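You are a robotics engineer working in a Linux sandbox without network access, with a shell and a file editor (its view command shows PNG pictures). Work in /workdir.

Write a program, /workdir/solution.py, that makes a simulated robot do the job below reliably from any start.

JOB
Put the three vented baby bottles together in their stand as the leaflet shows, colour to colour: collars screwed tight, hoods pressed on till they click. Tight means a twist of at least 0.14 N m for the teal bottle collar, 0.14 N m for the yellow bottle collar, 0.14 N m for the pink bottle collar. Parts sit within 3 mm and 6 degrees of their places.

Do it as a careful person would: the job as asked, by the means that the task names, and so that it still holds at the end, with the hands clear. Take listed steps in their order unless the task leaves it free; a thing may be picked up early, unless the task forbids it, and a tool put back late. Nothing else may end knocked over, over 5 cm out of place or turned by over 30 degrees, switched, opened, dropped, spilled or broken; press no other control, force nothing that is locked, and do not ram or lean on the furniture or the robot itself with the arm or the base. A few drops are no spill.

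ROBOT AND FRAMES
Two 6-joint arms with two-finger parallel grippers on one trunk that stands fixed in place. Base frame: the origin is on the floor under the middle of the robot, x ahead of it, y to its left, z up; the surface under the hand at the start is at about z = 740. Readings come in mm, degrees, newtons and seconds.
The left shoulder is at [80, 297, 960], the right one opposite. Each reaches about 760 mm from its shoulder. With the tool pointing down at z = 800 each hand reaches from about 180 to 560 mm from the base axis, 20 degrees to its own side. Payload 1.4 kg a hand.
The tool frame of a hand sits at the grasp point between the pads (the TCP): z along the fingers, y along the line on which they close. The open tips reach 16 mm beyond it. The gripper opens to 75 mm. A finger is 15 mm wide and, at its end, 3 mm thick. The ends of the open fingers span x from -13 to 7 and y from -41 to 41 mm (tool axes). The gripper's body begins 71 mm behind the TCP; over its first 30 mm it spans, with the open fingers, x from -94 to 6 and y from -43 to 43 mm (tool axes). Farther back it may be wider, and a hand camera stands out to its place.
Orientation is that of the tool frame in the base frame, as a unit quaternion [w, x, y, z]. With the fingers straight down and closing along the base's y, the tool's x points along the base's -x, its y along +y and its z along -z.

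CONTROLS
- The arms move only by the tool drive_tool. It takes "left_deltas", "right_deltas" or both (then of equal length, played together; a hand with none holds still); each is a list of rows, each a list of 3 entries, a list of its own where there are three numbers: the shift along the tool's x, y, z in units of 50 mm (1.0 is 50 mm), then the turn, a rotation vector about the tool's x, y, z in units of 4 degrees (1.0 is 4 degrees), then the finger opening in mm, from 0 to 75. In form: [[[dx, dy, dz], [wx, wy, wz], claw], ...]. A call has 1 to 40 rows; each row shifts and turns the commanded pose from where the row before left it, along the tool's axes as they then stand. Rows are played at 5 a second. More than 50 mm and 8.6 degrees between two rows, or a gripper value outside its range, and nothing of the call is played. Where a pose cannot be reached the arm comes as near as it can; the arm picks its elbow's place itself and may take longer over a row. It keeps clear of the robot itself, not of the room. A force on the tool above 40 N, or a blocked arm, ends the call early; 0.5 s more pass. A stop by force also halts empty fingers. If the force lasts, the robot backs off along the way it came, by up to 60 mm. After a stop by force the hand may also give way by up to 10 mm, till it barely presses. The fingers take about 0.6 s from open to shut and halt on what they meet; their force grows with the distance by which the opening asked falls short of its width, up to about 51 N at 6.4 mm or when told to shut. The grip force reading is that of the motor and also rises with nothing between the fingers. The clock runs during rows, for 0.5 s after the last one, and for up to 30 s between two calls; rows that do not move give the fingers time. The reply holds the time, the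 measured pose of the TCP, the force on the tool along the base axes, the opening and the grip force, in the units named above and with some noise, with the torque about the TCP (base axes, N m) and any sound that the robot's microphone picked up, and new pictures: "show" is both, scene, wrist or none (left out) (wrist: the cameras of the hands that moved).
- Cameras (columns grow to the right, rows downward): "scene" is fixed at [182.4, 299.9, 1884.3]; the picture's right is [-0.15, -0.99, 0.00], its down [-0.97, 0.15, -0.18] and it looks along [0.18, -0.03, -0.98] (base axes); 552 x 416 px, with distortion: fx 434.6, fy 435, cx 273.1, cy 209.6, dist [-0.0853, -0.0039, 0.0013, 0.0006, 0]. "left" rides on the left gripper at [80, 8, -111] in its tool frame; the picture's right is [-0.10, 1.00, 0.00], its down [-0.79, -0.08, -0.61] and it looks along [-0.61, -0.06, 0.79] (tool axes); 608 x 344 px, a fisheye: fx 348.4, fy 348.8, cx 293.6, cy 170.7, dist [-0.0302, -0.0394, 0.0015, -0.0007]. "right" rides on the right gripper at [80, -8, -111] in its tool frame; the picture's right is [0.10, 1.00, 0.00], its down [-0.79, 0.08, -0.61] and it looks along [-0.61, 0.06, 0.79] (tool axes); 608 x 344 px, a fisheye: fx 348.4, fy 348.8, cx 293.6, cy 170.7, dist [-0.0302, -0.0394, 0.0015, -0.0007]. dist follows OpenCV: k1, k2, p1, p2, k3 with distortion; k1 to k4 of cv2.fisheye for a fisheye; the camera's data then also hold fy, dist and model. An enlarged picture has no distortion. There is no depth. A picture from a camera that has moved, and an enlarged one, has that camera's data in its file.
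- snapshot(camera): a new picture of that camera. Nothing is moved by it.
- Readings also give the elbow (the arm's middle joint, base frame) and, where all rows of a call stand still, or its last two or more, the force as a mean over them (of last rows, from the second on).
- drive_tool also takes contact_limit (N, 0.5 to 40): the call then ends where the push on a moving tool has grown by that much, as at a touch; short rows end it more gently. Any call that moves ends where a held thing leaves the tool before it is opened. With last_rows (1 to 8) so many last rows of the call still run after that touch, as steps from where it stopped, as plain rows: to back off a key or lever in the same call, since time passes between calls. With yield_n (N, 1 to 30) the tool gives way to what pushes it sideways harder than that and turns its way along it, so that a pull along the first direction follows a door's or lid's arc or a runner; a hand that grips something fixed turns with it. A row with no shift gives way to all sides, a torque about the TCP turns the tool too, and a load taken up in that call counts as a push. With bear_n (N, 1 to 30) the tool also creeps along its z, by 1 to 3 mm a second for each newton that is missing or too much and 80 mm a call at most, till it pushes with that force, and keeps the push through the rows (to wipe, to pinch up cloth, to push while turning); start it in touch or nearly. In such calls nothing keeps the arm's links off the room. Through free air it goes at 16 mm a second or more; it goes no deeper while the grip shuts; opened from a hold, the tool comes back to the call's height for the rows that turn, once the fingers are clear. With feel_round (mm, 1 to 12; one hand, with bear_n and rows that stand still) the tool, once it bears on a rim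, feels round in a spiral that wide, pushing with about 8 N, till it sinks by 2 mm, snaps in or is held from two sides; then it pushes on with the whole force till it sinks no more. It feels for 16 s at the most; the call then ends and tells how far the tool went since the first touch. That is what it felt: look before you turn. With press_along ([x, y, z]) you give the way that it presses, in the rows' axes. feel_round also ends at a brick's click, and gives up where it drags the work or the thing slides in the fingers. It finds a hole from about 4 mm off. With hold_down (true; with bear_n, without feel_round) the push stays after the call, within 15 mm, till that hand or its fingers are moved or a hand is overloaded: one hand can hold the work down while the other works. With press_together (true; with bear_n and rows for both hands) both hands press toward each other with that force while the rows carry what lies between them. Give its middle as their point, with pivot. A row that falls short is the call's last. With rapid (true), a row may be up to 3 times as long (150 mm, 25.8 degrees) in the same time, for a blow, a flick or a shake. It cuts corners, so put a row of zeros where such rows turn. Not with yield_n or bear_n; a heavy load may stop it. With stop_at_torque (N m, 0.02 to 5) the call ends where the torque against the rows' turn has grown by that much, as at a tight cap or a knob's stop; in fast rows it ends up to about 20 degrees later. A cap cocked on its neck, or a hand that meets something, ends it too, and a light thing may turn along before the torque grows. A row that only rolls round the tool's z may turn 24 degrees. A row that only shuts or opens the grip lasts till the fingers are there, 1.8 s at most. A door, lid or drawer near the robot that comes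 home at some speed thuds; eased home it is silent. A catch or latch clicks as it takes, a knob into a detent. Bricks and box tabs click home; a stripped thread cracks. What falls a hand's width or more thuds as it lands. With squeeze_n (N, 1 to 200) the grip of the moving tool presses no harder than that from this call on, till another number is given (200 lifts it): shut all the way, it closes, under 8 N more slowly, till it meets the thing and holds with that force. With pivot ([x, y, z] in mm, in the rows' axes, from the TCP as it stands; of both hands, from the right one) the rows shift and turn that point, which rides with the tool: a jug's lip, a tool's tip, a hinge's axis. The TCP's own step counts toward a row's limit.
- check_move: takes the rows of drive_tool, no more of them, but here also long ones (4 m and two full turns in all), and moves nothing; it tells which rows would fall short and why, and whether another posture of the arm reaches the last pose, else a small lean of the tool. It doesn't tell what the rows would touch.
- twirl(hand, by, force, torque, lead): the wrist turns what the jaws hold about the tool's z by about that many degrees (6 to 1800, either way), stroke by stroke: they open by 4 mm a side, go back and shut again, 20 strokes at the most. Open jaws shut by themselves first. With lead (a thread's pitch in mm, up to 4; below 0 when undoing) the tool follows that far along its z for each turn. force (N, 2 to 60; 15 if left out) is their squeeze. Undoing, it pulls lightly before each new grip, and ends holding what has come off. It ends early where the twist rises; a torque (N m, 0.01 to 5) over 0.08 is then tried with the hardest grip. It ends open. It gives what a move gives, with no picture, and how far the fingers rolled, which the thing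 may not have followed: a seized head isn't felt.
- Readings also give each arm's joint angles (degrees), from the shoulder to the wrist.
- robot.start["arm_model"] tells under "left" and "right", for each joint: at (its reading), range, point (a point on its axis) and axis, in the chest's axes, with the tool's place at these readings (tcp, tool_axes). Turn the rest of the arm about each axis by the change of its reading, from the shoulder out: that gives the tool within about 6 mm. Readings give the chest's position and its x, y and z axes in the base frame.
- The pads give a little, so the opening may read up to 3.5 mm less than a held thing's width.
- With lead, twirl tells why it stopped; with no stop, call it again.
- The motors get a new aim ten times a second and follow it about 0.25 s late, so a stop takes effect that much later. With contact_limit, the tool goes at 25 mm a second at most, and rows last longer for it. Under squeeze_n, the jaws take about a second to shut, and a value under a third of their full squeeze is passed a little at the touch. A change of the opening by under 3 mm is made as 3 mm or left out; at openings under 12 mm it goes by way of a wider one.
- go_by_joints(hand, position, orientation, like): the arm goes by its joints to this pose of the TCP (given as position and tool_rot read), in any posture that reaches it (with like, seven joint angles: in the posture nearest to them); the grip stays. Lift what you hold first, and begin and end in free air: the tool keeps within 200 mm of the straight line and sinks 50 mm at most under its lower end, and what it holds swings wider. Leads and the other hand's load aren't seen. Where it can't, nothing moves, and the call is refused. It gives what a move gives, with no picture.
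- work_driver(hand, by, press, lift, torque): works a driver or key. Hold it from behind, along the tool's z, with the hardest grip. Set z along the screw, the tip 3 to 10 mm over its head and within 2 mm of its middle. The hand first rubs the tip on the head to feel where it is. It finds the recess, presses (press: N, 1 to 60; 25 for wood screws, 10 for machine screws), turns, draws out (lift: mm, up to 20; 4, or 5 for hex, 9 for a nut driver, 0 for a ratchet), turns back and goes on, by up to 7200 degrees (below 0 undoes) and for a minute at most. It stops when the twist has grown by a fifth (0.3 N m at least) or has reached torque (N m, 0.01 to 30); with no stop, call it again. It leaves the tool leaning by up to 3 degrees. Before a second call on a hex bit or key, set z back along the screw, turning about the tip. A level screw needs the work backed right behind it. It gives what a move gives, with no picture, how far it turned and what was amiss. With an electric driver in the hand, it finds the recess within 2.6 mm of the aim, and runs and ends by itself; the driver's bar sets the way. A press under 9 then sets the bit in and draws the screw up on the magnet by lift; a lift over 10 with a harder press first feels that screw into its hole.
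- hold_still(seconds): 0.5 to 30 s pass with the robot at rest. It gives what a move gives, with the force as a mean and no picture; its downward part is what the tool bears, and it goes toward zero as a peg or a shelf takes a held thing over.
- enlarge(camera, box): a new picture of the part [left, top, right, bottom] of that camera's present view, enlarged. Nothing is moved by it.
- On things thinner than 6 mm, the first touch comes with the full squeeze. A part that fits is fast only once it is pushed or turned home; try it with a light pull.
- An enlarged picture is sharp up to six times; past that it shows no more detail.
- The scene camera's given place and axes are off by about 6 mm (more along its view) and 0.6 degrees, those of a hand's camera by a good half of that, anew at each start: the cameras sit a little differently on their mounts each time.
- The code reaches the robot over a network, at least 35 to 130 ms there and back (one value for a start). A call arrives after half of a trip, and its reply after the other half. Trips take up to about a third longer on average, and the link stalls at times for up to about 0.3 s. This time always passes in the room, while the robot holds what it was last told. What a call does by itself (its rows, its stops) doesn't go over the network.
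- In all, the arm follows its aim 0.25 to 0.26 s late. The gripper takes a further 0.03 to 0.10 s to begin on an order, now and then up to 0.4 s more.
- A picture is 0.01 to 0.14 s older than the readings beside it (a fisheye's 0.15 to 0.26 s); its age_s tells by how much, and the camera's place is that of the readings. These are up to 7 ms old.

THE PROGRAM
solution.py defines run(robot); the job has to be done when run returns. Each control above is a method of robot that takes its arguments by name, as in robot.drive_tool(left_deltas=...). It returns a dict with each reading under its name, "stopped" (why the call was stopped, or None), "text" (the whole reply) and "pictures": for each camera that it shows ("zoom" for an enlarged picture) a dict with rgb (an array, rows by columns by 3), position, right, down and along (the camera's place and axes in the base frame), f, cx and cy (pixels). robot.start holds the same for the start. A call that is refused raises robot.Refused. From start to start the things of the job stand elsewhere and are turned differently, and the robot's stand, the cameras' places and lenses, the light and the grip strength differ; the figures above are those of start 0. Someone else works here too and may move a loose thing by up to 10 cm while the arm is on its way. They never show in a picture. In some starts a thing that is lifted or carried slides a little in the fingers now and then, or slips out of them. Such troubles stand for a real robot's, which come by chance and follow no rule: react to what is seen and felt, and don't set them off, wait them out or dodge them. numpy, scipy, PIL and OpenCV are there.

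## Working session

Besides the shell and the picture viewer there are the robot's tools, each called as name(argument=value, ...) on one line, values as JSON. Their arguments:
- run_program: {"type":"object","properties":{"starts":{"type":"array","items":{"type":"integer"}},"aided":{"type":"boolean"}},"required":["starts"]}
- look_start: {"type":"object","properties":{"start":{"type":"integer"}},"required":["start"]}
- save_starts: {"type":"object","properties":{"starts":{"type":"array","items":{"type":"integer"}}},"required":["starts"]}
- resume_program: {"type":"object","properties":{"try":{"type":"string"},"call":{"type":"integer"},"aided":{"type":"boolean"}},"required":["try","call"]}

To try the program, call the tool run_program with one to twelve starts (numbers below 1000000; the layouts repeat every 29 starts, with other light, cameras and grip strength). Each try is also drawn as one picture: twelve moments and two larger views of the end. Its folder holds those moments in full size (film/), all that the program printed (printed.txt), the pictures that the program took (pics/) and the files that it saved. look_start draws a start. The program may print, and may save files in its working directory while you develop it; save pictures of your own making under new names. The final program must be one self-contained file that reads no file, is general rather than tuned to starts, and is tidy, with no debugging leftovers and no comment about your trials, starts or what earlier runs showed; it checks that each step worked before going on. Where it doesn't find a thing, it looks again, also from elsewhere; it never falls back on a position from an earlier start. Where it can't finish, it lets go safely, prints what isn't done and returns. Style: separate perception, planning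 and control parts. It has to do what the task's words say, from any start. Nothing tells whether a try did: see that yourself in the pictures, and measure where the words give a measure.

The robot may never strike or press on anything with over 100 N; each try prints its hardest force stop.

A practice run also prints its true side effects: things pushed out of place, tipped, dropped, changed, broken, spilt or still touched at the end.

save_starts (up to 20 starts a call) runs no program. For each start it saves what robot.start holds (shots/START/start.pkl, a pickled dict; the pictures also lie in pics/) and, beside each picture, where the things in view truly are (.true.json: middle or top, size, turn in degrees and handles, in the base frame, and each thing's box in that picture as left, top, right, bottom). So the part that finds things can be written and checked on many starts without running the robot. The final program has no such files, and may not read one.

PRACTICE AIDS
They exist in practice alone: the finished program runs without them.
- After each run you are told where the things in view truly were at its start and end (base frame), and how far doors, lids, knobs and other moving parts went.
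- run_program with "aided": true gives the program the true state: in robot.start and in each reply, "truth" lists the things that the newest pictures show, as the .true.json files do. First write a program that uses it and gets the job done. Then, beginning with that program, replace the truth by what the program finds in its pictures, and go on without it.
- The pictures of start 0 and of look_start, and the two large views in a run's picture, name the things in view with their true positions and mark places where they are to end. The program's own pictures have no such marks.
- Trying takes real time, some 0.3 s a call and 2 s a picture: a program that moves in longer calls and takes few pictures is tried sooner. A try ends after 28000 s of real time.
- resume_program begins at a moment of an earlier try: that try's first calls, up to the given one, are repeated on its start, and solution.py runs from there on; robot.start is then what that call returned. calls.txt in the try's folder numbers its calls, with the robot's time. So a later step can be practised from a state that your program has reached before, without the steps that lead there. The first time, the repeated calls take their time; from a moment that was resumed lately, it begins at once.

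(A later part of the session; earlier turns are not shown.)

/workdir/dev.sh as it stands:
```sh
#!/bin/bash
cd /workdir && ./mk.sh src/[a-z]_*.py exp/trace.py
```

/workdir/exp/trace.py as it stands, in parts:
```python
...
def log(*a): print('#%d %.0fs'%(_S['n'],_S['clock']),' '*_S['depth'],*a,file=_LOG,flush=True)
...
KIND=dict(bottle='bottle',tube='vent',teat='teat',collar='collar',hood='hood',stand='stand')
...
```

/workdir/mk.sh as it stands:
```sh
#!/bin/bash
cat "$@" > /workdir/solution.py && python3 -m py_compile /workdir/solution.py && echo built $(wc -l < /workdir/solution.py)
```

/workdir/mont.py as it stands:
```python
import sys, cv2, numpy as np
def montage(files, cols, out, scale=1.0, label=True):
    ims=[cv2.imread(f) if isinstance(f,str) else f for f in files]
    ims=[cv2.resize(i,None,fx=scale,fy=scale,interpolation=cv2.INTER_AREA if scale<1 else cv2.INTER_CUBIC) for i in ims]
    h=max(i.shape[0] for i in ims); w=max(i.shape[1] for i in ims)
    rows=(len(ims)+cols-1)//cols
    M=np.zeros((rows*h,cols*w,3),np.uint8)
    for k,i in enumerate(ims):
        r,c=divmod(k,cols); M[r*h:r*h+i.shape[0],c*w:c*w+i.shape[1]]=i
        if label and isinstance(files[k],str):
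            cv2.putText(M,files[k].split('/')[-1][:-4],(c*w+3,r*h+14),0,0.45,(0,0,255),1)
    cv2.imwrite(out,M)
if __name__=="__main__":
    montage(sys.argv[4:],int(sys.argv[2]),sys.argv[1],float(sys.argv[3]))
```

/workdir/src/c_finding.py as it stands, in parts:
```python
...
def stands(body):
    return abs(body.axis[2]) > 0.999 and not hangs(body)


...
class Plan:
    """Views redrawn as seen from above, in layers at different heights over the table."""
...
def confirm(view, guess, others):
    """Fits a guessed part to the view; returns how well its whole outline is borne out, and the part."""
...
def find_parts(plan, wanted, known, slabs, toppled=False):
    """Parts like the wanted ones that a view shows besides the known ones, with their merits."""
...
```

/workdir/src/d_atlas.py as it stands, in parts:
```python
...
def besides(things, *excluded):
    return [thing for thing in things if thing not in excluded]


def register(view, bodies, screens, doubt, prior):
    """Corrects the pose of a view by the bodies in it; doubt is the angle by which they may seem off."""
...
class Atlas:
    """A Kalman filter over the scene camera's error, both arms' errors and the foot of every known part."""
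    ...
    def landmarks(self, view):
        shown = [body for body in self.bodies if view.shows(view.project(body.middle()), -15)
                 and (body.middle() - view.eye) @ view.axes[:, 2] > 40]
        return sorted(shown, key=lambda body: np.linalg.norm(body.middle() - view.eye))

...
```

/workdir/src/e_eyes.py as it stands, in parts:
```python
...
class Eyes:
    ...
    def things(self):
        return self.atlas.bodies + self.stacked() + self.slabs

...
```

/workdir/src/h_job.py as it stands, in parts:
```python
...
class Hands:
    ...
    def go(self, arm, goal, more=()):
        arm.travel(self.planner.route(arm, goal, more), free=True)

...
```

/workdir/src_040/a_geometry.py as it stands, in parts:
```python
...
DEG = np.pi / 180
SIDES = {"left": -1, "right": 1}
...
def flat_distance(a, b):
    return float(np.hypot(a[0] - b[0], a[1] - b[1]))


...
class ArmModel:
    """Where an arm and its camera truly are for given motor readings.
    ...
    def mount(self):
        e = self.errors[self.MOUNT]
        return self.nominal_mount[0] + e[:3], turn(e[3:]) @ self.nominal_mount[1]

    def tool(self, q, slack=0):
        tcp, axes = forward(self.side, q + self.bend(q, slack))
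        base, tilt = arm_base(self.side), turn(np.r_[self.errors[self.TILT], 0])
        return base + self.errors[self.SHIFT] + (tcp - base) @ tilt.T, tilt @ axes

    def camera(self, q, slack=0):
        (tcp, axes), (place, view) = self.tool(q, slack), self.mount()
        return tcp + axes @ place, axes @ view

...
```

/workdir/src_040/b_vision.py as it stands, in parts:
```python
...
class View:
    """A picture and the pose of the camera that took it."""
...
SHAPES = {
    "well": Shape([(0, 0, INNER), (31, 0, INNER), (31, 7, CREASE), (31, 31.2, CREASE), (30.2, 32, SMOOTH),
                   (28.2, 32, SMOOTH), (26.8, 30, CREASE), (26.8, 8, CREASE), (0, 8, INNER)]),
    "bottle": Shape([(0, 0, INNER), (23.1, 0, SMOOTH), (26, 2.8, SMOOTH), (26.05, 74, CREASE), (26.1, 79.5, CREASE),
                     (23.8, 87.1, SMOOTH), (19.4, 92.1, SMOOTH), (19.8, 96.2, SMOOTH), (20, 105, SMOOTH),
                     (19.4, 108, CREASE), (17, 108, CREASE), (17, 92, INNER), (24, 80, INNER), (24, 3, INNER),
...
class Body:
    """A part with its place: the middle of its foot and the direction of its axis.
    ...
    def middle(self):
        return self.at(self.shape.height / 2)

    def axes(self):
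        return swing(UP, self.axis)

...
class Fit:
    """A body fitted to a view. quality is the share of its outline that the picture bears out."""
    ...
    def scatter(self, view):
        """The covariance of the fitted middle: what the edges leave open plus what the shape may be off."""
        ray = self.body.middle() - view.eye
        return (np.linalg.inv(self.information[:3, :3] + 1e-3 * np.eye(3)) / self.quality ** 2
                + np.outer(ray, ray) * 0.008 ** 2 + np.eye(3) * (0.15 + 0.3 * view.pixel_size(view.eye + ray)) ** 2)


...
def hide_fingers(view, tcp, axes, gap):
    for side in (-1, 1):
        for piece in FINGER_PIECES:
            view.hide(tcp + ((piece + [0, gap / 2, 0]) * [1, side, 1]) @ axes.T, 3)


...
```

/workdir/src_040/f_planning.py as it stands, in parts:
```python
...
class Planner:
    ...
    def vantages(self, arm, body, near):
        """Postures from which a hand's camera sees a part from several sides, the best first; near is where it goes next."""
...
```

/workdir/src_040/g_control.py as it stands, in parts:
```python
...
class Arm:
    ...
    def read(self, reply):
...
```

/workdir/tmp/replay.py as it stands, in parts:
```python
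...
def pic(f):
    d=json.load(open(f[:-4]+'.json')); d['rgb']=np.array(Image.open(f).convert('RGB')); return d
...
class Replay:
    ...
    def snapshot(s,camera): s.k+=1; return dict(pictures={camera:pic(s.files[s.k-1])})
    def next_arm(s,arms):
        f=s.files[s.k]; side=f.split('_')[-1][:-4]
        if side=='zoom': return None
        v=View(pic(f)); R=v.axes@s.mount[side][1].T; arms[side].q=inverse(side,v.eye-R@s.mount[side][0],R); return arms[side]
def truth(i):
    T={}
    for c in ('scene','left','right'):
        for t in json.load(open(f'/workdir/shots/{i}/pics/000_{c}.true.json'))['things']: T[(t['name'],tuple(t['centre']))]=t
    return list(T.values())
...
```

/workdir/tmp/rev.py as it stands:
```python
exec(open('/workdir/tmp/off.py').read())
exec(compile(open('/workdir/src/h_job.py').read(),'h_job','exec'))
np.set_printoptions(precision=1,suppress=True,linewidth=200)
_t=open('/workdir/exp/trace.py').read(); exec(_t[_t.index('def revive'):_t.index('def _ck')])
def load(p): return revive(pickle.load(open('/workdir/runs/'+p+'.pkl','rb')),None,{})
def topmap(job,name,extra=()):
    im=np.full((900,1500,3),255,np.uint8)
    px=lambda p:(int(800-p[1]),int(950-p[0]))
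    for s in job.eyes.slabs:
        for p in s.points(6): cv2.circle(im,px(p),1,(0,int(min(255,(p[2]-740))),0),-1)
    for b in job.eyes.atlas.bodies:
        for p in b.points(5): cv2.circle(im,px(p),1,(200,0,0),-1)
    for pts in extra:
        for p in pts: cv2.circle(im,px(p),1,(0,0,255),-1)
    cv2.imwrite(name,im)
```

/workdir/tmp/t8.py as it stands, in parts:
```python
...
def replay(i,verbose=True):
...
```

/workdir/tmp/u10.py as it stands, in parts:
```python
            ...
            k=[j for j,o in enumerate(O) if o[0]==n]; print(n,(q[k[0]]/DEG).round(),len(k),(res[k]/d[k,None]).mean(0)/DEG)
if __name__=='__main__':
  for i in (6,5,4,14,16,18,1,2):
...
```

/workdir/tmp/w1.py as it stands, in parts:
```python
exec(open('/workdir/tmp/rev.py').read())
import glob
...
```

```bash
cd /workdir && cat > tmp/w2.py <<'E'
exec(open('/workdir/tmp/replay.py').read())
import sys
run=sys.argv[1]; i=int(run.split('start')[1])
R=Replay(run); calls=[l.split() for l in open(f'runs/{run}/calls.txt') if l[0].isdigit()]
picn=[k+1 for k,c in enumerate(calls) if c[-1] in('snapshot','enlarge')]
cks=sorted(int(f[-8:-4]) for f in glob.glob(f'runs/{run}/ck*.pkl'))
T=truth(i); KIND=dict(bottle='bottle',tube='vent',teat='teat',collar='collar',hood='hood')
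J0=load(f'{run}/ck{cks[0]:04d}'); 
out=[]; seenq=[]
for k,n in enumerate(picn):
    side=R.files[k].split('_')[-1][:-4]
    if side=='zoom': continue
    before=max([c for c in cks if c<=n] or cks[:1]); after=min([c for c in cks if c>=n] or cks[-1:])
    if k==0 or 'J' not in globals() or key!=before: J=load(f'{run}/ck{before:04d}'); JA=load(f'{run}/ck{after:04d}'); key=before
    E=J.eyes; A=J.rig.arms; R.k=k; arm=R.next_arm(A)
    if any(s==side and np.abs(q-arm.q).max()<2*DEG for s,q in seenq): continue
    view=View(pic(R.files[k])); view.eye,view.axes=arm.model.camera(arm.q)
    hide_fingers(view,*arm.model.tool(arm.q),75)
    static=[]
    for b in E.atlas.bodies:
        if not stands(b): continue
        if b.kind=='well': static.append((b,None)); continue
        t=[t for t in T if KIND.get(t['name'].split()[-1])==b.kind and flat_distance(t['centre'],b.foot)<22]
        if t and any(o.kind==b.kind and flat_distance(o.foot,b.foot)<15 for o in JA.eyes.atlas.bodies): static.append((b,t[0]['centre']))
    shown=[b for b in E.atlas.landmarks(view) if b in [s[0] for s in static]][:12]
    if not shown: continue
    register(view,shown,E.things(),1.2*DEG,np.diag(1/np.r_[4,4,4,np.full(3,1.5*DEG)]**2))
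    ms=[]
    for b in shown:
        f=Fit(view,b,besides(E.things(),b),spread=(5,5,5))
        if f.quality>0.65 and f.count>=20:
            ms.append((b.kind,b.colour,dict(static)[b],b.foot.copy(),(f.body.middle()-view.eye)@view.axes,view.axes.T@f.scatter(view)@view.axes))
    if ms: out.append(dict(n=n,side=side,q=arm.q,ms=ms)); seenq.append((side,arm.q))
pickle.dump(dict(views=out,errors={s:A[s].model.errors for s in SIDES}),open(f'tmp/cal_{run}.pkl','wb'))
print(run,len(out),sum(len(v['ms']) for v in out))
E
(timeout 550 python3 tmp/w2.py 040_start6; timeout 400 python3 tmp/w2.py 040_start9) & (timeout 550 python3 tmp/w2.py 040_start12;  timeout 300 python3 tmp/w2.py 040_start8); wait
```

```text
040_start6 63 370
040_start12 121 544
040_start9 115 499
040_start8 126 549
```

```bash
cd /workdir && cat > tmp/w3.py <<'E'
exec(open('/workdir/tmp/rev.py').read())
import sys
from scipy.optimize import least_squares
np.set_printoptions(precision=1,suppress=True,linewidth=220)
def fit(run,side,hand=0.01,shift=12,extra=0.001,verbose=False):
    D=pickle.load(open(f'/workdir/tmp/cal_{run}.pkl','rb')); V=[v for v in D['views'] if v['side']==side]; e0=D['errors'][side]
    keys={}
    for v in V:
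        for m in v['ms']:
            k=(m[0],m[1]) if m[2] is None else tuple(m[2]); keys.setdefault(k,(np.r_[m[3][:2],740+16.],8.) if m[2] is None else (np.r_[m[2][:2],740+SHAPES[m[0]].height/2],.35))
    K=list(keys); L0=np.array([keys[k][0] for k in K]); LS=np.array([[keys[k][1]]*2+[.2] for k in K])
    mean=np.r_[ArmModel.EXPECTED[:21],e0[21:],np.zeros(3),np.zeros(6)]; sp=np.r_[ArmModel.SPREAD[:21],np.full(3,.3),np.full(3,.15*DEG),np.full(3,hand),np.full(6,extra)]; sp[16:18]=shift; sp[18]=min(5,shift); sp[10:16]=1e-6
    Q=np.array([v['q'] for v in V]); M=ArmModel(side); 
    W=[];IDX=[];S=[]
    for v in V:
        seen=np.array([m[4] for m in v['ms']]); B=np.vstack([np.hstack([-np.eye(3),np.cross(np.eye(3),r)]) for r in seen])
        C=block_diag(*[m[5] for m in v['ms']])+B@Atlas.JITTER@B.T*2; W.append(np.linalg.inv(np.linalg.cholesky(C))); S.append(seen); IDX.append([K.index((m[0],m[1]) if m[2] is None else tuple(m[2])) for m in v['ms']])
    def poses(p):
        M.errors=p[:27]; tcp,ax=M.tool(Q*(1+p[30:36])); pl,vw=M.mount(); return tcp+ax@(pl+p[27:30]),ax@vw
    def res(x,raw=False):
        p=mean+x[:36]*sp; L=L0+x[36:].reshape(-1,3)*LS; eyes,axs=poses(p)
        r=[(L[i]-e)@a-s for i,e,a,s in zip(IDX,eyes,axs,S)]
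        if raw: return r,p
        return np.r_[np.concatenate([w@d.ravel() for w,d in zip(W,r)]),x]
    x0=np.r_[np.clip((np.r_[e0,np.zeros(9)]-mean)/sp,-3,3),np.zeros(L0.size)]
    s=least_squares(res,x0,loss='soft_l1',f_scale=2.5,max_nfev=25); r,p=res(s.x,True)
    ang=np.array([np.median(np.linalg.norm(d[:,:2],axis=1)/np.linalg.norm(sn,axis=1))/DEG for d,sn in zip(r,S)])
    print(run,side,'hand',hand,'shift',shift,'cost %.0f n %d'%(s.cost,len(V)),'ang med %.2f max %.2f'%(np.median(ang),ang.max()),'off',p[:6]/DEG,'flex',p[6:10]/DEG,'shift',p[16:19],p[19:21]/DEG,'hand',p[27:30],*(['gear%',p[30:36]*100] if extra>.002 else []))
    if verbose:
        for v,a,d,sn in zip(V,ang,r,S):
            if a>.4: print('  ',v['n'],v['q']/DEG,len(d),np.median(d[:,:2]/sn[:,2:],0)/DEG)
if __name__=='__main__':
    for run in sys.argv[1:]:
        for side in SIDES:
            fit(run,side,verbose=True); fit(run,side,hand=12,verbose=True); fit(run,side,extra=.02)
E
(timeout 550 python3 tmp/w3.py 040_start6 040_start9 > tmp/o1.txt 2>&1) & (timeout 550 python3 tmp/w3.py 040_start12 040_start8 > tmp/o2.txt 2>&1); wait; cat tmp/o1.txt tmp/o2.txt | sed 's/  */ /g; s/\[ /[/g'
```

```text
040_start6 left hand 0.01 shift 12 cost 224 n 59 ang med 0.25 max 1.74 off [0.1 0.3 0.1 6.3 -0. -0.6] flex [0.1 0.1 0.5 1.1] shift [25.8 -0. -5.2] [0. -1.3] hand [0. 0. -0.]
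 20 [20. 17.9 80.2 61.6 0. -39.8] 2 [-0.3 -0.3]
 42 [-17.3 1.5 112.5 56.9 0.2 -4.7] 6 [0.5 -0. ]
 132 [-6.1 26.1 83.8 46.2 -0.6 -0.9] 6 [-0.4 0.4]
 144 [-45.8 14.3 89. 55.3 -0.2 -2.8] 5 [-0.4 0.1]
 173 [10.4 44.8 54.4 57.2 -0.9 0.1] 1 [0.9 -1.6]
 561 [-54.2 13.4 92.8 38.2 0.8 -0. ] 8 [-0.5 0.2]
040_start6 left hand 12 shift 12 cost 222 n 59 ang med 0.24 max 1.78 off [0.1 0.3 0.1 6.3 -0.1 -0.7] flex [0.1 0.1 0.3 0.8] shift [26. -0.2 -7.7] [0. -1.3] hand [-0.1 0.2 -2.7]
 42 [-17.3 1.5 112.5 56.9 0.2 -4.7] 6 [0.5 -0. ]
 132 [-6.1 26.1 83.8 46.2 -0.6 -0.9] 6 [-0.3 0.4]
 144 [-45.8 14.3 89. 55.3 -0.2 -2.8] 5 [-0.4 0.1]
 173 [10.4 44.8 54.4 57.2 -0.9 0.1] 1 [1. -1.6]
 561 [-54.2 13.4 92.8 38.2 0.8 -0. ] 8 [-0.4 0.2]
040_start6 left hand 0.01 shift 12 cost 216 n 59 ang med 0.25 max 1.67 off [0.2 0.7 0.2 6.9 -0. -0.6] flex [-0. 0.1 0.3 1.4] shift [26.2 -0.4 -6.3] [0. -1.3] hand [0. 0. -0.] gear% [0.2 1.3 -0.5 -0.7 0.5 -0.3]
040_start6 right hand 0.01 shift 12 cost 10 n 4 ang med 0.14 max 0.16 off [0.3 -0.7 0.4 -1.5 0.4 1.8] flex [0.1 0. 0.4 1.3] shift [-3.7 0.3 -1.3] [0.3 -0.6] hand [-0. 0. -0.]
040_start6 right hand 12 shift 12 cost 9 n 4 ang med 0.12 max 0.14 off [0.1 -0.4 0.2 -1.5 0.1 1.6] flex [0.1 0. 0.3 1.5] shift [-6.3 -2.8 -2.4] [0.2 -0.6] hand [-2.8 2.6 -0.8]
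040_start6 right hand 0.01 shift 12 cost 8 n 4 ang med 0.10 max 0.13 off [0.3 -0.2 0.6 -0.7 0.3 1.8] flex [0. 0. 0.3 1.2] shift [-4.3 0.5 -1.3] [0.4 -0.8] hand [-0. 0. 0.] gear% [-0.6 0.6 -0.4 -1.2 0.8 0.1]
040_start9 left hand 0.01 shift 12 cost 171 n 90 ang med 0.18 max 0.51 off [-0.1 -0.4 0.4 2.9 1.6 -3. ] flex [0. 0.1 0.3 0.9] shift [13.4 6.7 -3. ] [-0. -0.8] hand [-0. -0. 0.]
 32 [37.5 -4.6 118.2 46.6 -2.4 2.6] 5 [0.6 0.1]
 46 [-20.5 49.5 64.8 35.1 -0.1 5.8] 4 [-0.5 -0.4]
 279 [-22.4 40.9 64. 38.8 -7.3 -5.7] 2 [-0.6 -0.1]
 395 [-21.1 47.2 59.8 41. -2.1 2.1] 2 [-0.4 -0.5]
040_start9 left hand 12 shift 12 cost 171 n 90 ang med 0.18 max 0.51 off [-0.1 -0.4 0.4 2.9 1.6 -2.9] flex [0. 0.1 0.3 1. ] shift [13.3 6.8 -2.7] [-0. -0.8] hand [-0.1 -0.4 0.3]
 32 [37.5 -4.6 118.2 46.6 -2.4 2.6] 5 [0.6 0.1]
 46 [-20.5 49.5 64.8 35.1 -0.1 5.8] 4 [-0.5 -0.4]
 279 [-22.4 40.9 64. 38.8 -7.3 -5.7] 2 [-0.6 -0.1]
 281 [-21.8 41.5 73.3 28. -7.4 -5.6] 2 [-0.5 0.2]
 395 [-21.1 47.2 59.8 41. -2.1 2.1] 2 [-0.4 -0.5]
040_start9 left hand 0.01 shift 12 cost 170 n 90 ang med 0.18 max 0.51 off [-0.1 -0.1 0.3 2.9 1.6 -3. ] flex [0. 0.1 0.3 1.1] shift [13. 6.8 -2.9] [-0. -0.8] hand [-0. -0. 0.] gear% [-0.2 0.2 -0.1 -0.1 0.3 -0. ]
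040_start9 right hand 0.01 shift 12 cost 44 n 25 ang med 0.23 max 0.47 off [0.6 -0.2 0.7 -0.2 2.2 -1.7] flex [0.1 0. 0.2 0.7] shift [1.6 4.1 0.5] [0.3 -0.9] hand [-0. 0. 0.]
 633 [29. 25.5 92.9 30.7 -1.7 3.4] 3 [-0.5 -0. ]
 659 [47.2 41.6 72.8 31.8 -3.2 2.1] 2 [0.4 0.3]
 691 [43.9 51.3 58.9 30.4 7.3 12.9] 1 [0. 0.5]
040_start9 right hand 12 shift 12 cost 43 n 25 ang med 0.23 max 0.44 off [0.5 -0.2 0.6 -0.1 2.1 -1.8] flex [0.1 0. 0.2 0.9] shift [0.9 3.4 -0.6] [0.3 -0.9] hand [-1.2 1. -0.7]
 431 [42.9 51. 59.6 29.4 2.7 7.7] 1 [0.1 -0.5]
 539 [47.6 40.8 74.9 29.8 -3. 2. ] 3 [-0.5 0. ]
 633 [29. 25.5 92.9 30.7 -1.7 3.4] 3 [-0.5 -0.1]
 659 [47.2 41.6 72.8 31.8 -3.2 2.1] 2 [0.4 0.3]
 691 [43.9 51.3 58.9 30.4 7.3 12.9] 1 [0. 0.5]
040_start9 right hand 0.01 shift 12 cost 42 n 25 ang med 0.24 max 0.47 off [0.7 0.2 0.5 0.1 2.2 -1.7] flex [0. 0. 0. 1.3] shift [1.1 4. 0.4] [0.3 -0.8] hand [-0. 0. 0.] gear% [-0.2 0.5 -0.2 -0.3 0.9 0.2]
040_start12 left hand 0.01 shift 12 cost 144 n 73 ang med 0.16 max 0.52 off [0.8 0.1 0.5 3.4 2.2 1.7] flex [0. 0.1 0.3 0.6] shift [17.7 -1.3 -2. ] [0.2 -1.1] hand [-0. 0. 0.]
 42 [-21.4 17.6 98.2 44.7 2.5 11.6] 9 [0.5 0.1]
 90 [-32.4 -5.8 123.8 42.2 4. 16.7] 4 [0.4 -0.1]
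 183 [-58.4 48. 68.9 35.8 -0.2 0.4] 4 [-0.6 0.1]
040_start12 left hand 12 shift 12 cost 143 n 73 ang med 0.16 max 0.51 off [0.8 -0. 0.6 3.3 2.2 1.6] flex [0.1 0.1 0.3 0.7] shift [17.5 -1.3 -1.5] [0.2 -1.2] hand [-0.6 0.2 0.6]
 42 [-21.4 17.6 98.2 44.7 2.5 11.6] 9 [0.5 0.1]
 90 [-32.4 -5.8 123.8 42.2 4. 16.7] 4 [0.4 -0.1]
 141 [-26. 5. 112.8 42.3 3.3 13.9] 7 [0.4 0. ]
 183 [-58.4 48. 68.9 35.8 -0.2 0.4] 4 [-0.6 0.1]
040_start12 left hand 0.01 shift 12 cost 141 n 73 ang med 0.16 max 0.55 off [0.8 0.3 0.6 3.3 2.2 1.7] flex [0. 0.1 0.3 1.2] shift [17.1 -1.2 -1.7] [0.2 -1.2] hand [-0. 0. 0.] gear% [-0.3 0. -0.1 0.1 1. 0.1]
040_start12 right hand 0.01 shift 12 cost 94 n 48 ang med 0.20 max 0.71 off [0.1 -1.7 1.5 0.3 0.2 3.1] flex [0.1 0.1 0.5 1.5] shift [8.6 -0.1 -0.6] [0.1 -0.1] hand [-0. -0. -0.]
 214 [33.8 18.1 97.5 47.1 -4.2 -16.3] 5 [-0.5 -0.1]
 218 [48.8 35.1 77.7 49.6 0.3 -2.2] 3 [-0.1 -0.4]
 567 [27.7 47.2 73.6 31.1 -9.9 -21.2] 3 [-0.6 0.7]
 621 [22.7 28.9 102.9 25. 1.1 1.1] 1 [-1. 0.3]
 667 [65.2 32.6 82.2 69.7 4.2 -100.1] 1 [-0.4 0.4]
040_start12 right hand 12 shift 12 cost 91 n 48 ang med 0.20 max 0.71 off [0.2 -1.8 1.6 0.2 0.3 3.2] flex [0.1 0.1 0.5 1.4] shift [8.1 0. -1.9] [0.1 -0.3] hand [-1.4 -0.9 -1. ]
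 214 [33.8 18.1 97.5 47.1 -4.2 -16.3] 5 [-0.5 -0.1]
 218 [48.8 35.1 77.7 49.6 0.3 -2.2] 3 [-0.1 -0.4]
 567 [27.7 47.2 73.6 31.1 -9.9 -21.2] 3 [-0.6 0.6]
 621 [22.7 28.9 102.9 25. 1.1 1.1] 1 [-1. 0.3]
 667 [65.2 32.6 82.2 69.7 4.2 -100.1] 1 [-0.4 0.3]
040_start12 right hand 0.01 shift 12 cost 92 n 48 ang med 0.21 max 0.70 off [0.2 -1.2 1.6 0.4 0.2 3.1] flex [0. 0.1 0.5 1.5] shift [8. -0.4 -0.7] [0.1 -0.1] hand [-0. -0. -0.] gear% [-0.2 0.3 -0.3 -0.2 -0.1 -0.1]
040_start8 left hand 0.01 shift 12 cost 149 n 80 ang med 0.16 max 0.54 off [-0.7 0. 0.3 -3. -1.4 2.7] flex [0.1 0. 0.3 0.9] shift [-10.6 -2.3 2.8] [0. -0.7] hand [-0. 0. -0.]
 59 [-1.6 44.2 68. 42.4 0.4 -4.7] 3 [-0.5 -0.1]
 113 [-5.6 11.5 106.3 47.4 6.3 13.8] 9 [0.5 0.1]
 571 [-17.1 15.1 111.5 23.6 18.8 22.6] 2 [-0.6 -0.3]
040_start8 left hand 12 shift 12 cost 140 n 80 ang med 0.15 max 0.54 off [-0.8 0. 0.2 -2.9 -1.4 2.3] flex [0.1 0. 0.2 0.6] shift [-10.6 -2.6 0.2] [0.1 -0.7] hand [-1.1 1.8 -2.7]
 59 [-1.6 44.2 68. 42.4 0.4 -4.7] 3 [-0.5 -0.1]
 113 [-5.6 11.5 106.3 47.4 6.3 13.8] 9 [0.5 0.1]
 571 [-17.1 15.1 111.5 23.6 18.8 22.6] 2 [-0.7 -0.3]
040_start8 left hand 0.01 shift 12 cost 146 n 80 ang med 0.16 max 0.53 off [-0.8 0.4 0.3 -3. -1.4 2.7] flex [0. 0. 0.4 1.3] shift [-11.2 -2.2 3.1] [0. -0.7] hand [-0. 0. -0.] gear% [-0.3 0.5 -0.2 0. 0.4 0. ]
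040_start8 right hand 0.01 shift 12 cost 89 n 46 ang med 0.25 max 0.58 off [0.2 -1.3 0.7 -1.5 0.1 -4. ] flex [0.1 0. 0.2 1.3] shift [-2.8 3. 0.3] [-0. -0.2] hand [-0. -0. 0.]
 218 [36.2 28.6 83.1 53.5 -4.2 -9.1] 4 [-0.5 -0.1]
 232 [49.6 33.2 67.6 58.2 0.4 5.1] 3 [-0.5 -0.3]
 237 [30.4 47.4 81.4 13.7 11.3 18.3] 4 [-0.6 0. ]
 447 [48.4 41.8 74.1 42.4 -6.7 -9.8] 1 [-0.6 -0.4]
 452 [20.5 46.6 52.7 65. -0.3 4.5] 3 [0.5 -0. ]
 455 [20.1 45.9 79.3 21.1 1. 5.9] 2 [0.6 -0. ]
040_start8 right hand 12 shift 12 cost 88 n 46 ang med 0.25 max 0.59 off [0.2 -1.4 0.6 -1.5 0.1 -4. ] flex [0.1 0. 0.2 1.5] shift [-3.3 2.9 -0.5] [-0. -0.2] hand [-1.1 -0.4 -0.1]
 218 [36.2 28.6 83.1 53.5 -4.2 -9.1] 4 [-0.5 -0.1]
 232 [49.6 33.2 67.6 58.2 0.4 5.1] 3 [-0.5 -0.3]
 237 [30.4 47.4 81.4 13.7 11.3 18.3] 4 [-0.5 0. ]
 447 [48.4 41.8 74.1 42.4 -6.7 -9.8] 1 [-0.6 -0.5]
 452 [20.5 46.6 52.7 65. -0.3 4.5] 3 [0.6 -0. ]
 455 [20.1 45.9 79.3 21.1 1. 5.9] 2 [0.6 -0.1]
040_start8 right hand 0.01 shift 12 cost 88 n 46 ang med 0.25 max 0.57 off [0.2 -1.2 0.6 -1.8 0.1 -4. ] flex [0. 0.1 0.3 1.5] shift [-2.5 3.1 0.7] [-0. -0.2] hand [-0. -0. 0.] gear% [0.1 0.8 0.1 0.3 0.3 0. ]
```

```bash
cd /workdir && cat > tmp/w4.py <<'E'
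exec(open('/workdir/tmp/replay.py').read())
np.set_printoptions(precision=2,suppress=True,linewidth=220)
run='040_start6'; R=Replay(run); calls=[l.split() for l in open(f'runs/{run}/calls.txt') if l[0].isdigit()]
picn=[k+1 for k,c in enumerate(calls) if c[-1] in('snapshot','enlarge')]
J=load(run+'/ck0171'); E=J.eyes; A=J.rig.arms
for n in (173,175,180,182,186,188,193,195):
    R.k=picn.index(n); arm=R.next_arm(A); p=pic(R.files[R.k]); view=View(p); view.eye,view.axes=arm.model.camera(arm.q)
    f=find_parts(Plan([view]),[Body('vent',None,[0,0,0])],[],[])
    print(n,'age',p.get('age_s'),arm.q/DEG,'eye',view.eye,[(b.foot,round(f[b],2)) for b in f if b.foot[0]>580])
E
python3 tmp/w4.py; awk '$1>=170&&$1<=196' runs/040_start6/trim.txt; sed -n 170,178p runs/040_start6/calls.txt
```

```text
173 age 0.173 [10.45 44.75 54.36 57.18 -0.86  0.13] eye [ 451.3   383.78 1000.42] [(array([627.63, 415.37, 740.23]), 0.63)]
175 age 0.185 [24.58 48.07 53.27 62.26 29.62 71.16] eye [471.6  572.37 954.55] [(array([626.71, 414.3 , 740.2 ]), 0.68)]
180 age 0.173 [13.1  45.03 53.92 58.08  6.56 21.47] eye [448.63 439.61 998.92] [(array([627.78, 412.53, 740.15]), 0.71)]
182 age 0.182 [ -0.29  36.93  73.29  42.22 -23.68 -46.67] eye [486.12 250.3  954.68] [(array([619.62, 416.8 , 740.22]), 0.81)]
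186 age 0.16 [10.52 45.18 53.17 56.99 -0.32 -0.37] eye [ 455.18  383.36 1000.95] []
188 age 0.171 [24.55 48.85 51.8  62.45 29.26 71.04] eye [474.62 574.22 955.32] [(array([627.79, 413.61, 740.28]), 0.65)]
193 age 0.186 [16.58 26.32 90.93 26.56 12.55 22.49] eye [408.33 446.86 954.24] [(array([613.7 , 416.67, 740.  ]), 0.77)]
195 age 0.165 [  0.    36.9   72.97  42.28 -23.53 -46.67] eye [487.32 252.11 956.31] [(array([618.75, 414.63, 740.04]), 0.81)]
172 left -0.03 0.34 -0.5 0.07 -0.57 0.38 1 1 1 1 1 1 -0.45 0.58 0.34 0.04 0.12 -0.17 10.0 45.0 54.0 57.0 -1.0 0.0
174 left 0.03 -0.22 0.34 -0.14 0.17 -0.05 1 1 1 1 1 1 -0.62 0.43 0.28 0.04 0.09 -0.16 24.0 48.0 53.0 62.0 30.0 71.0
179 left 0.11 -0.27 0.89 -0.68 0.3 -0.07 1 1 1 1 1 1 -1.09 0.4 -0.21 0.02 0.02 -0.15 13.0 45.0 54.0 58.0 7.0 22.0
181 left -0.1 0.2 -0.25 0.07 -0.04 -0.17 1 1 1 1 1 1 -0.68 0.04 -0.19 0.02 0.03 -0.12 -0.0 37.0 73.0 42.0 -24.0 -47.0
183 left -0.18 0.13 -0.75 0.28 -0.16 -0.19 1 1 1 1 1 1 -0.08 0.07 0.2 0.02 0.09 -0.12 38.0 45.0 62.0 63.0 45.0 86.0
185 left -0.04 0.08 -0.35 -0.28 -0.12 -0.15 1 1 1 1 1 1 0.31 -0.11 0.1 0.03 0.09 -0.1 10.0 45.0 53.0 57.0 -0.0 -0.0
187 left -0.02 -0.05 0.02 -0.0 0.03 -0.12 1 1 1 1 1 1 0.47 -0.27 0.13 0.03 0.09 -0.09 25.0 49.0 51.0 63.0 29.0 71.0
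192 left -0.06 -0.11 0.24 -0.28 -0.15 -0.02 1 1 1 1 1 1 0.42 -0.48 -0.23 0.05 0.06 -0.08 17.0 26.0 91.0 27.0 13.0 22.0
194 left -0.06 -0.18 0.05 0.12 -0.13 0.01 1 1 1 1 1 1 0.26 -0.59 -0.21 0.06 0.06 -0.07 -0.0 37.0 73.0 42.0 -24.0 -47.0
196 left 0.04 0.21 -0.44 0.34 0.06 0.27 1 1 1 1 1 1 -0.2 -0.1 0.13 0.04 0.08 -0.13 38.0 45.0 61.0 63.0 45.0 86.0
170 340.8 s drive_tool
171 340.9 s snapshot
172 346.4 s drive_tool
173 346.5 s snapshot
174 350.5 s drive_tool
175 350.6 s snapshot
176 352.1 s drive_tool
177 355.0 s drive_tool
178 356.0 s drive_tool
```

```bash
cd /workdir && cat > exp/options.py <<'E'
RESUME='/workdir/runs/040_start6/ck0171.pkl'
def _exp(s,arm,landmark,near):
    def shot(tag):
        r=s.eyes.robot.snapshot(camera='left'); p=r['pictures']['left']; view=View(p); e0=view.eye.copy(); view.eye,view.axes=arm.model.camera(arm.q,arm.slack)
        f=find_parts(Plan([view]),[Body('vent',None,[0,0,0])],[],[])
        log(tag,'age',p.get('age_s'),arm.q/DEG,'read eye',e0,'F',arm.force,[(b.foot,round(f[b],2)) for b in f if b.foot[0]>580])
    qs=s.planner.vantages(arm,landmark,near)
    for q in [qs[0],qs[0]+np.array([0,-5,10,-5,0,0])*DEG,qs[0]+np.array([0,-10,20,-10,0,0])*DEG,qs[0]+np.array([0,-15,30,-15,0,0])*DEG,qs[0]+np.array([0,-5,10,-5,0,0])*DEG,qs[0],qs[0]+np.array([0,0,0,-10,0,0])*DEG,qs[0]+np.array([0,-8,0,0,0,0])*DEG]:
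        s.go(arm,q); shot('first'); arm.read(s.eyes.robot.hold_still(seconds=1.5)); shot('later')
    raise KeyboardInterrupt
Hands.inspect=_exp
E
./dev.sh
```

```text
built 2340
```

resume_program(try="040_start6", call=171, aided=true)

```text
start 6: the program ran to its end; ended at 385 s after 32 calls; force stops 0; side effects: none; picture: runs/042_start6/film.png
truly, at the start (base frame, mm): bottle stand middle [334.0, 43.0, 756.0], turned -96.0 degrees; teal vented bottle middle [318.0, 252.0, 794.0], turned 128.0 degrees; vent tube middle [557.0, 259.0, 783.0], turned -14.0 degrees; latex teat middle [318.0, -253.0, 760.0], turned -5.0 degrees; yellow vented bottle middle [332.0, 352.0, 794.0], turned 96.0 degrees; vent tube middle [375.0, 474.0, 783.0], turned -129.0 degrees; latex teat middle [525.0, -222.0, 760.0], turned 70.0 degrees; pink vented bottle middle [460.0, 233.0, 794.0], turned -101.0 degrees; vent tube middle [618.0, 408.0, 783.0], turned -70.0 degrees; latex teat middle [748.0, -180.0, 760.0], turned -108.0 degrees; teal bottle collar middle [526.0, -84.0, 750.0], turned -22.0 degrees; teal teat hood middle [296.0, -189.0, 762.0], turned -95.0 degrees; yellow bottle collar middle [647.0, -135.0, 750.0], turned 162.0 degrees; yellow teat hood middle [472.0, 37.0, 762.0], turned 179.0 degrees; pink bottle collar middle [425.0, -164.0, 750.0], turned 173.0 degrees; pink teat hood middle [431.0, -292.0, 762.0], turned 166.0 degrees
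truly, at the end (base frame, mm): bottle stand middle [334.0, 43.0, 756.0], turned -96.0 degrees; teal vented bottle middle [342.0, 122.0, 802.0], turned 74.0 degrees; vent tube middle [335.0, 42.0, 827.0], turned -53.0 degrees; latex teat middle [318.0, -253.0, 760.0], turned -5.0 degrees; yellow vented bottle middle [334.0, 43.0, 802.0], turned 23.0 degrees; vent tube middle [342.0, 121.0, 827.0], turned 171.0 degrees; latex teat middle [525.0, -222.0, 760.0], turned 70.0 degrees; pink vented bottle middle [324.0, -37.0, 802.0], turned -158.0 degrees; vent tube middle [618.0, 408.0, 783.0], turned -70.0 degrees; latex teat middle [748.0, -180.0, 760.0], turned -108.0 degrees; teal bottle collar middle [526.0, -84.0, 750.0], turned -22.0 degrees; teal teat hood middle [296.0, -189.0, 762.0], turned -95.0 degrees; yellow bottle collar middle [647.0, -135.0, 750.0], turned 162.0 degrees; yellow teat hood middle [472.0, 37.0, 762.0], turned 179.0 degrees; pink bottle collar middle [425.0, -164.0, 750.0], turned 173.0 degrees; pink teat hood middle [431.0, -292.0, 762.0], turned 166.0 degrees
Not done: pink vent, teal teat, yellow teat, pink teat, teal collar, yellow collar, pink collar, teal hood, yellow hood, pink hood.
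```

```bash
cd /workdir && cut -c1-220 runs/042_start6/log.txt | sed 's/  */ /g'; python3 mont.py tmp/a.png 2 1.2 $(ls runs/042_start6/pics/*left.png | tail -16 | sed -n '1p;3p;5p;7p')
```

```text
#171 0s == advance vent cpu 0
#171 0s PICK Move(0 left vent@[613. 416.2 740.1] lean28 )
#173 346s first age 0.177 [10.4 44.4 54.7 56.7 -0.9 0.1] read eye [447.4 380.9 999.4] F [2.2 0.9 1.1] []
#175 349s later age 0.185 [10.4 44.4 54.8 56.7 -0.9 0.1] read eye [447.3 381. 999.3] F [1.9 0.2 1.3] []
#177 352s first age 0.159 [10.6 39.1 65.5 51.6 -0.3 -0.5] read eye [429.2 377.2 992. ] F [3.5 1.2 1. ] [(array([622. , 414.7, 740.2]), 0.71)]
#179 354s later age 0.154 [10.6 39.1 65.5 51.6 -0.3 -0.5] read eye [429.1 377.3 992.1] F [3.5 0.6 0.7] [(array([621.9, 414.9, 740.2]), 0.71)]
#181 357s first age 0.158 [10.3 34.3 75.4 46.6 -0.4 -0.3] read eye [410.9 372.3 983.1] F [ 1.3 0.8 -0.8] [(array([615.8, 417.2, 740.2]), 0.77)]
#183 359s later age 0.173 [10.3 34.3 75.3 46.6 -0.4 -0.2] read eye [411. 372.3 983.3] F [ 1. 0.5 -0.4] [(array([615.9, 417.2, 740.1]), 0.76)]
#185 362s first age 0.184 [10.5 29.6 84.7 42.1 -0.4 -0.2] read eye [389.2 370.2 974.3] F [ 2.5 -1. 0.4] [(array([614.1, 417.8, 740.1]), 0.72)]
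#187 364s later age 0.176 [10.5 29.6 84.7 42.1 -0.4 -0.2] read eye [389.2 370.2 974.4] F [1.5 1. 0.8] [(array([613.9, 417.8, 740.1]), 0.7)]
#189 367s first age 0.173 [10.1 39.6 64.1 52.8 -0.2 -0.4] read eye [430.6 374.4 994.5] F [-2.9 -0.5 -0.7] [(array([622.8, 416.6, 740.2]), 0.73)]
#191 370s later age 0.174 [10.1 39.6 64.1 52.8 -0.2 -0.4] read eye [430.6 374.4 994.5] F [-1.2 -1.3 -0.2] [(array([622.8, 416.7, 740.2]), 0.71)]
#193 372s first age 0.185 [10.5 44.3 54.9 57.3 -0.3 -0.4] read eye [ 445.3 379.7 1000.5] F [-2.6 -1. -0.7] [(array([628. , 414.6, 740.1]), 0.63)]
#195 375s later age 0.17 [10.5 44.3 54.8 57.3 -0.3 -0.4] read eye [ 445.3 379.7 1000.4] F [-2.1 0.4 0.5] []
#197 378s first age 0.157 [10.2 44.5 55.9 46.9 -0.2 -0.4] read eye [473.9 382.8 986.8] F [-2.1 0.5 0. ] []
#199 380s later age 0.169 [10.2 44.5 55.9 46.9 -0.2 -0.4] read eye [474. 382.8 986.8] F [-1.4 0.3 0. ] []
#201 383s first age 0.176 [10.6 36.7 54.1 57.6 -0.4 -0.4] read eye [ 437.4 378.9 1052. ] F [ 2.2 1. -0.2] [(array([624.1, 414. , 740.1]), np.float64(0.65))]
#203 385s later age 0.177 [10.6 36.7 54.1 57.6 -0.4 -0.4] read eye [ 437.4 378.9 1052.2] F [ 2.8 0.1 -0.3] [(array([624. , 414. , 740.1]), np.float64(0.66))]
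#203 385s >>> Not done: pink vent, teal teat, yellow teat, pink teat, teal collar, yellow collar, pink collar, teal hood, yellow hood, pink hood.
```

View /workdir/tmp/a.png

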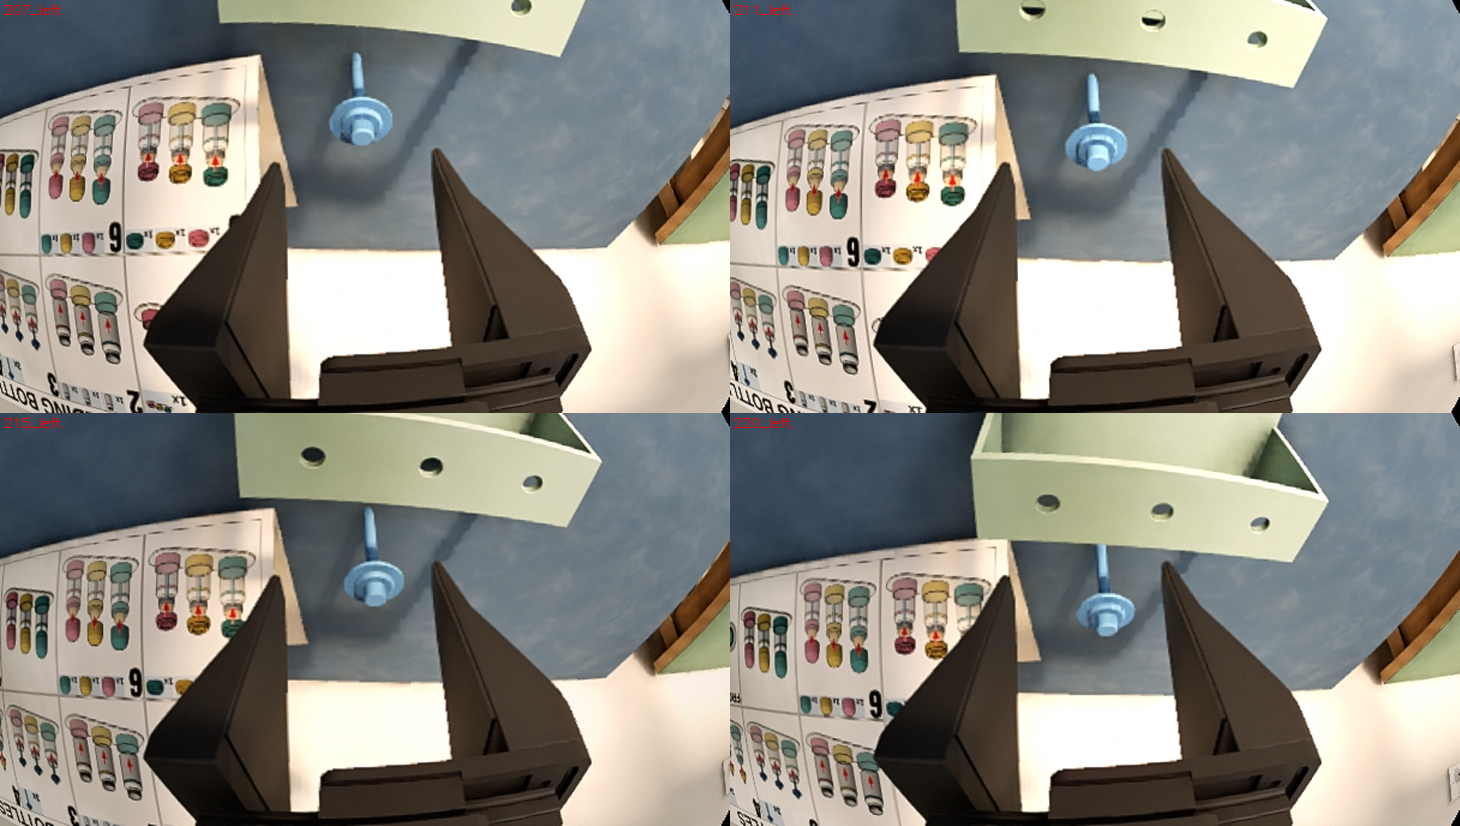

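```bash
cd /workdir && cat > tmp/w5.py <<'E'
exec(open('/workdir/tmp/replay.py').read())
D=pickle.load(open('tmp/cal_040_start6.pkl','rb'))
J=load('040_start6/ck0171'); E=J.eyes; A=J.rig.arms
for run,sel in (('042_start6',slice(-16,None,2)),('040_start6',None)):
    R=Replay(run); calls=[l.split() for l in open(f'runs/{run}/calls.txt') if l[0].isdigit()]
    picn=[k+1 for k,c in enumerate(calls) if c[-1] in('snapshot','enlarge')]
    for k in (list(range(len(R.files)))[sel] if sel else [picn.index(n) for n in (175,180,182,193)]):
        R.k=k; arm=R.next_arm(A); view=View(pic(R.files[k])); view.eye,view.axes=arm.model.camera(arm.q)
        fs=[Fit(view,confirm(view,Body('vent',None,[x,415,740]),E.slabs)[1],E.slabs,spread=(15,15,15),reaches=(5,3,3,2,1.5)) for x in (612,622,632)]
        f=max(fs,key=lambda f:f.quality); print(run,arm.q/DEG,f.body.foot,round(f.quality,2),f.count)
        if f.quality>.6: D['views'].append(dict(n=1000+k,side='left',q=arm.q,ms=[('vent',None,[618.,408.,783.],f.body.foot,(f.body.middle()-view.eye)@view.axes,view.axes.T@f.scatter(view)@view.axes)]))
pickle.dump(D,open('tmp/cal_042_start6.pkl','wb'))
E
python3 tmp/w5.py
```

```text
042_start6 [10.4 44.5 54.6 56.8 -0.9  0.1] [623.5 414.9 744.9] 0.75 108
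042_start6 [10.6 39.2 65.4 51.7 -0.3 -0.5] [618.7 415.  744. ] 0.76 111
042_start6 [10.3 34.4 75.3 46.6 -0.4 -0.3] [614.5 415.5 742.4] 0.8 111
042_start6 [10.6 29.7 84.6 42.1 -0.4 -0.2] [612.6 417.7 741.8] 0.77 102
042_start6 [10.1 39.7 64.1 52.8 -0.1 -0.4] [619.5 414.8 742.8] 0.8 111
042_start6 [10.5 44.4 54.7 57.4 -0.3 -0.4] [623.5 415.  744.7] 0.71 109
042_start6 [10.2 44.5 55.8 47.  -0.2 -0.5] [623.7 412.  744.4] 0.79 91
042_start6 [10.6 36.8 54.1 57.6 -0.4 -0.4] [619.9 414.9 746.7] 0.88 70
040_start6 [24.6 48.1 53.3 62.3 29.6 71.2] [624.6 416.4 742.1] 0.68 117
040_start6 [13.1 45.  53.9 58.1  6.6 21.5] [623.8 413.1 744.6] 0.78 113
040_start6 [ -0.3  36.9  73.3  42.2 -23.7 -46.7] [618.3 415.1 741.6] 0.82 126
040_start6 [16.6 26.3 90.9 26.6 12.5 22.5] [612.9 416.8 740.5] 0.84 116
```

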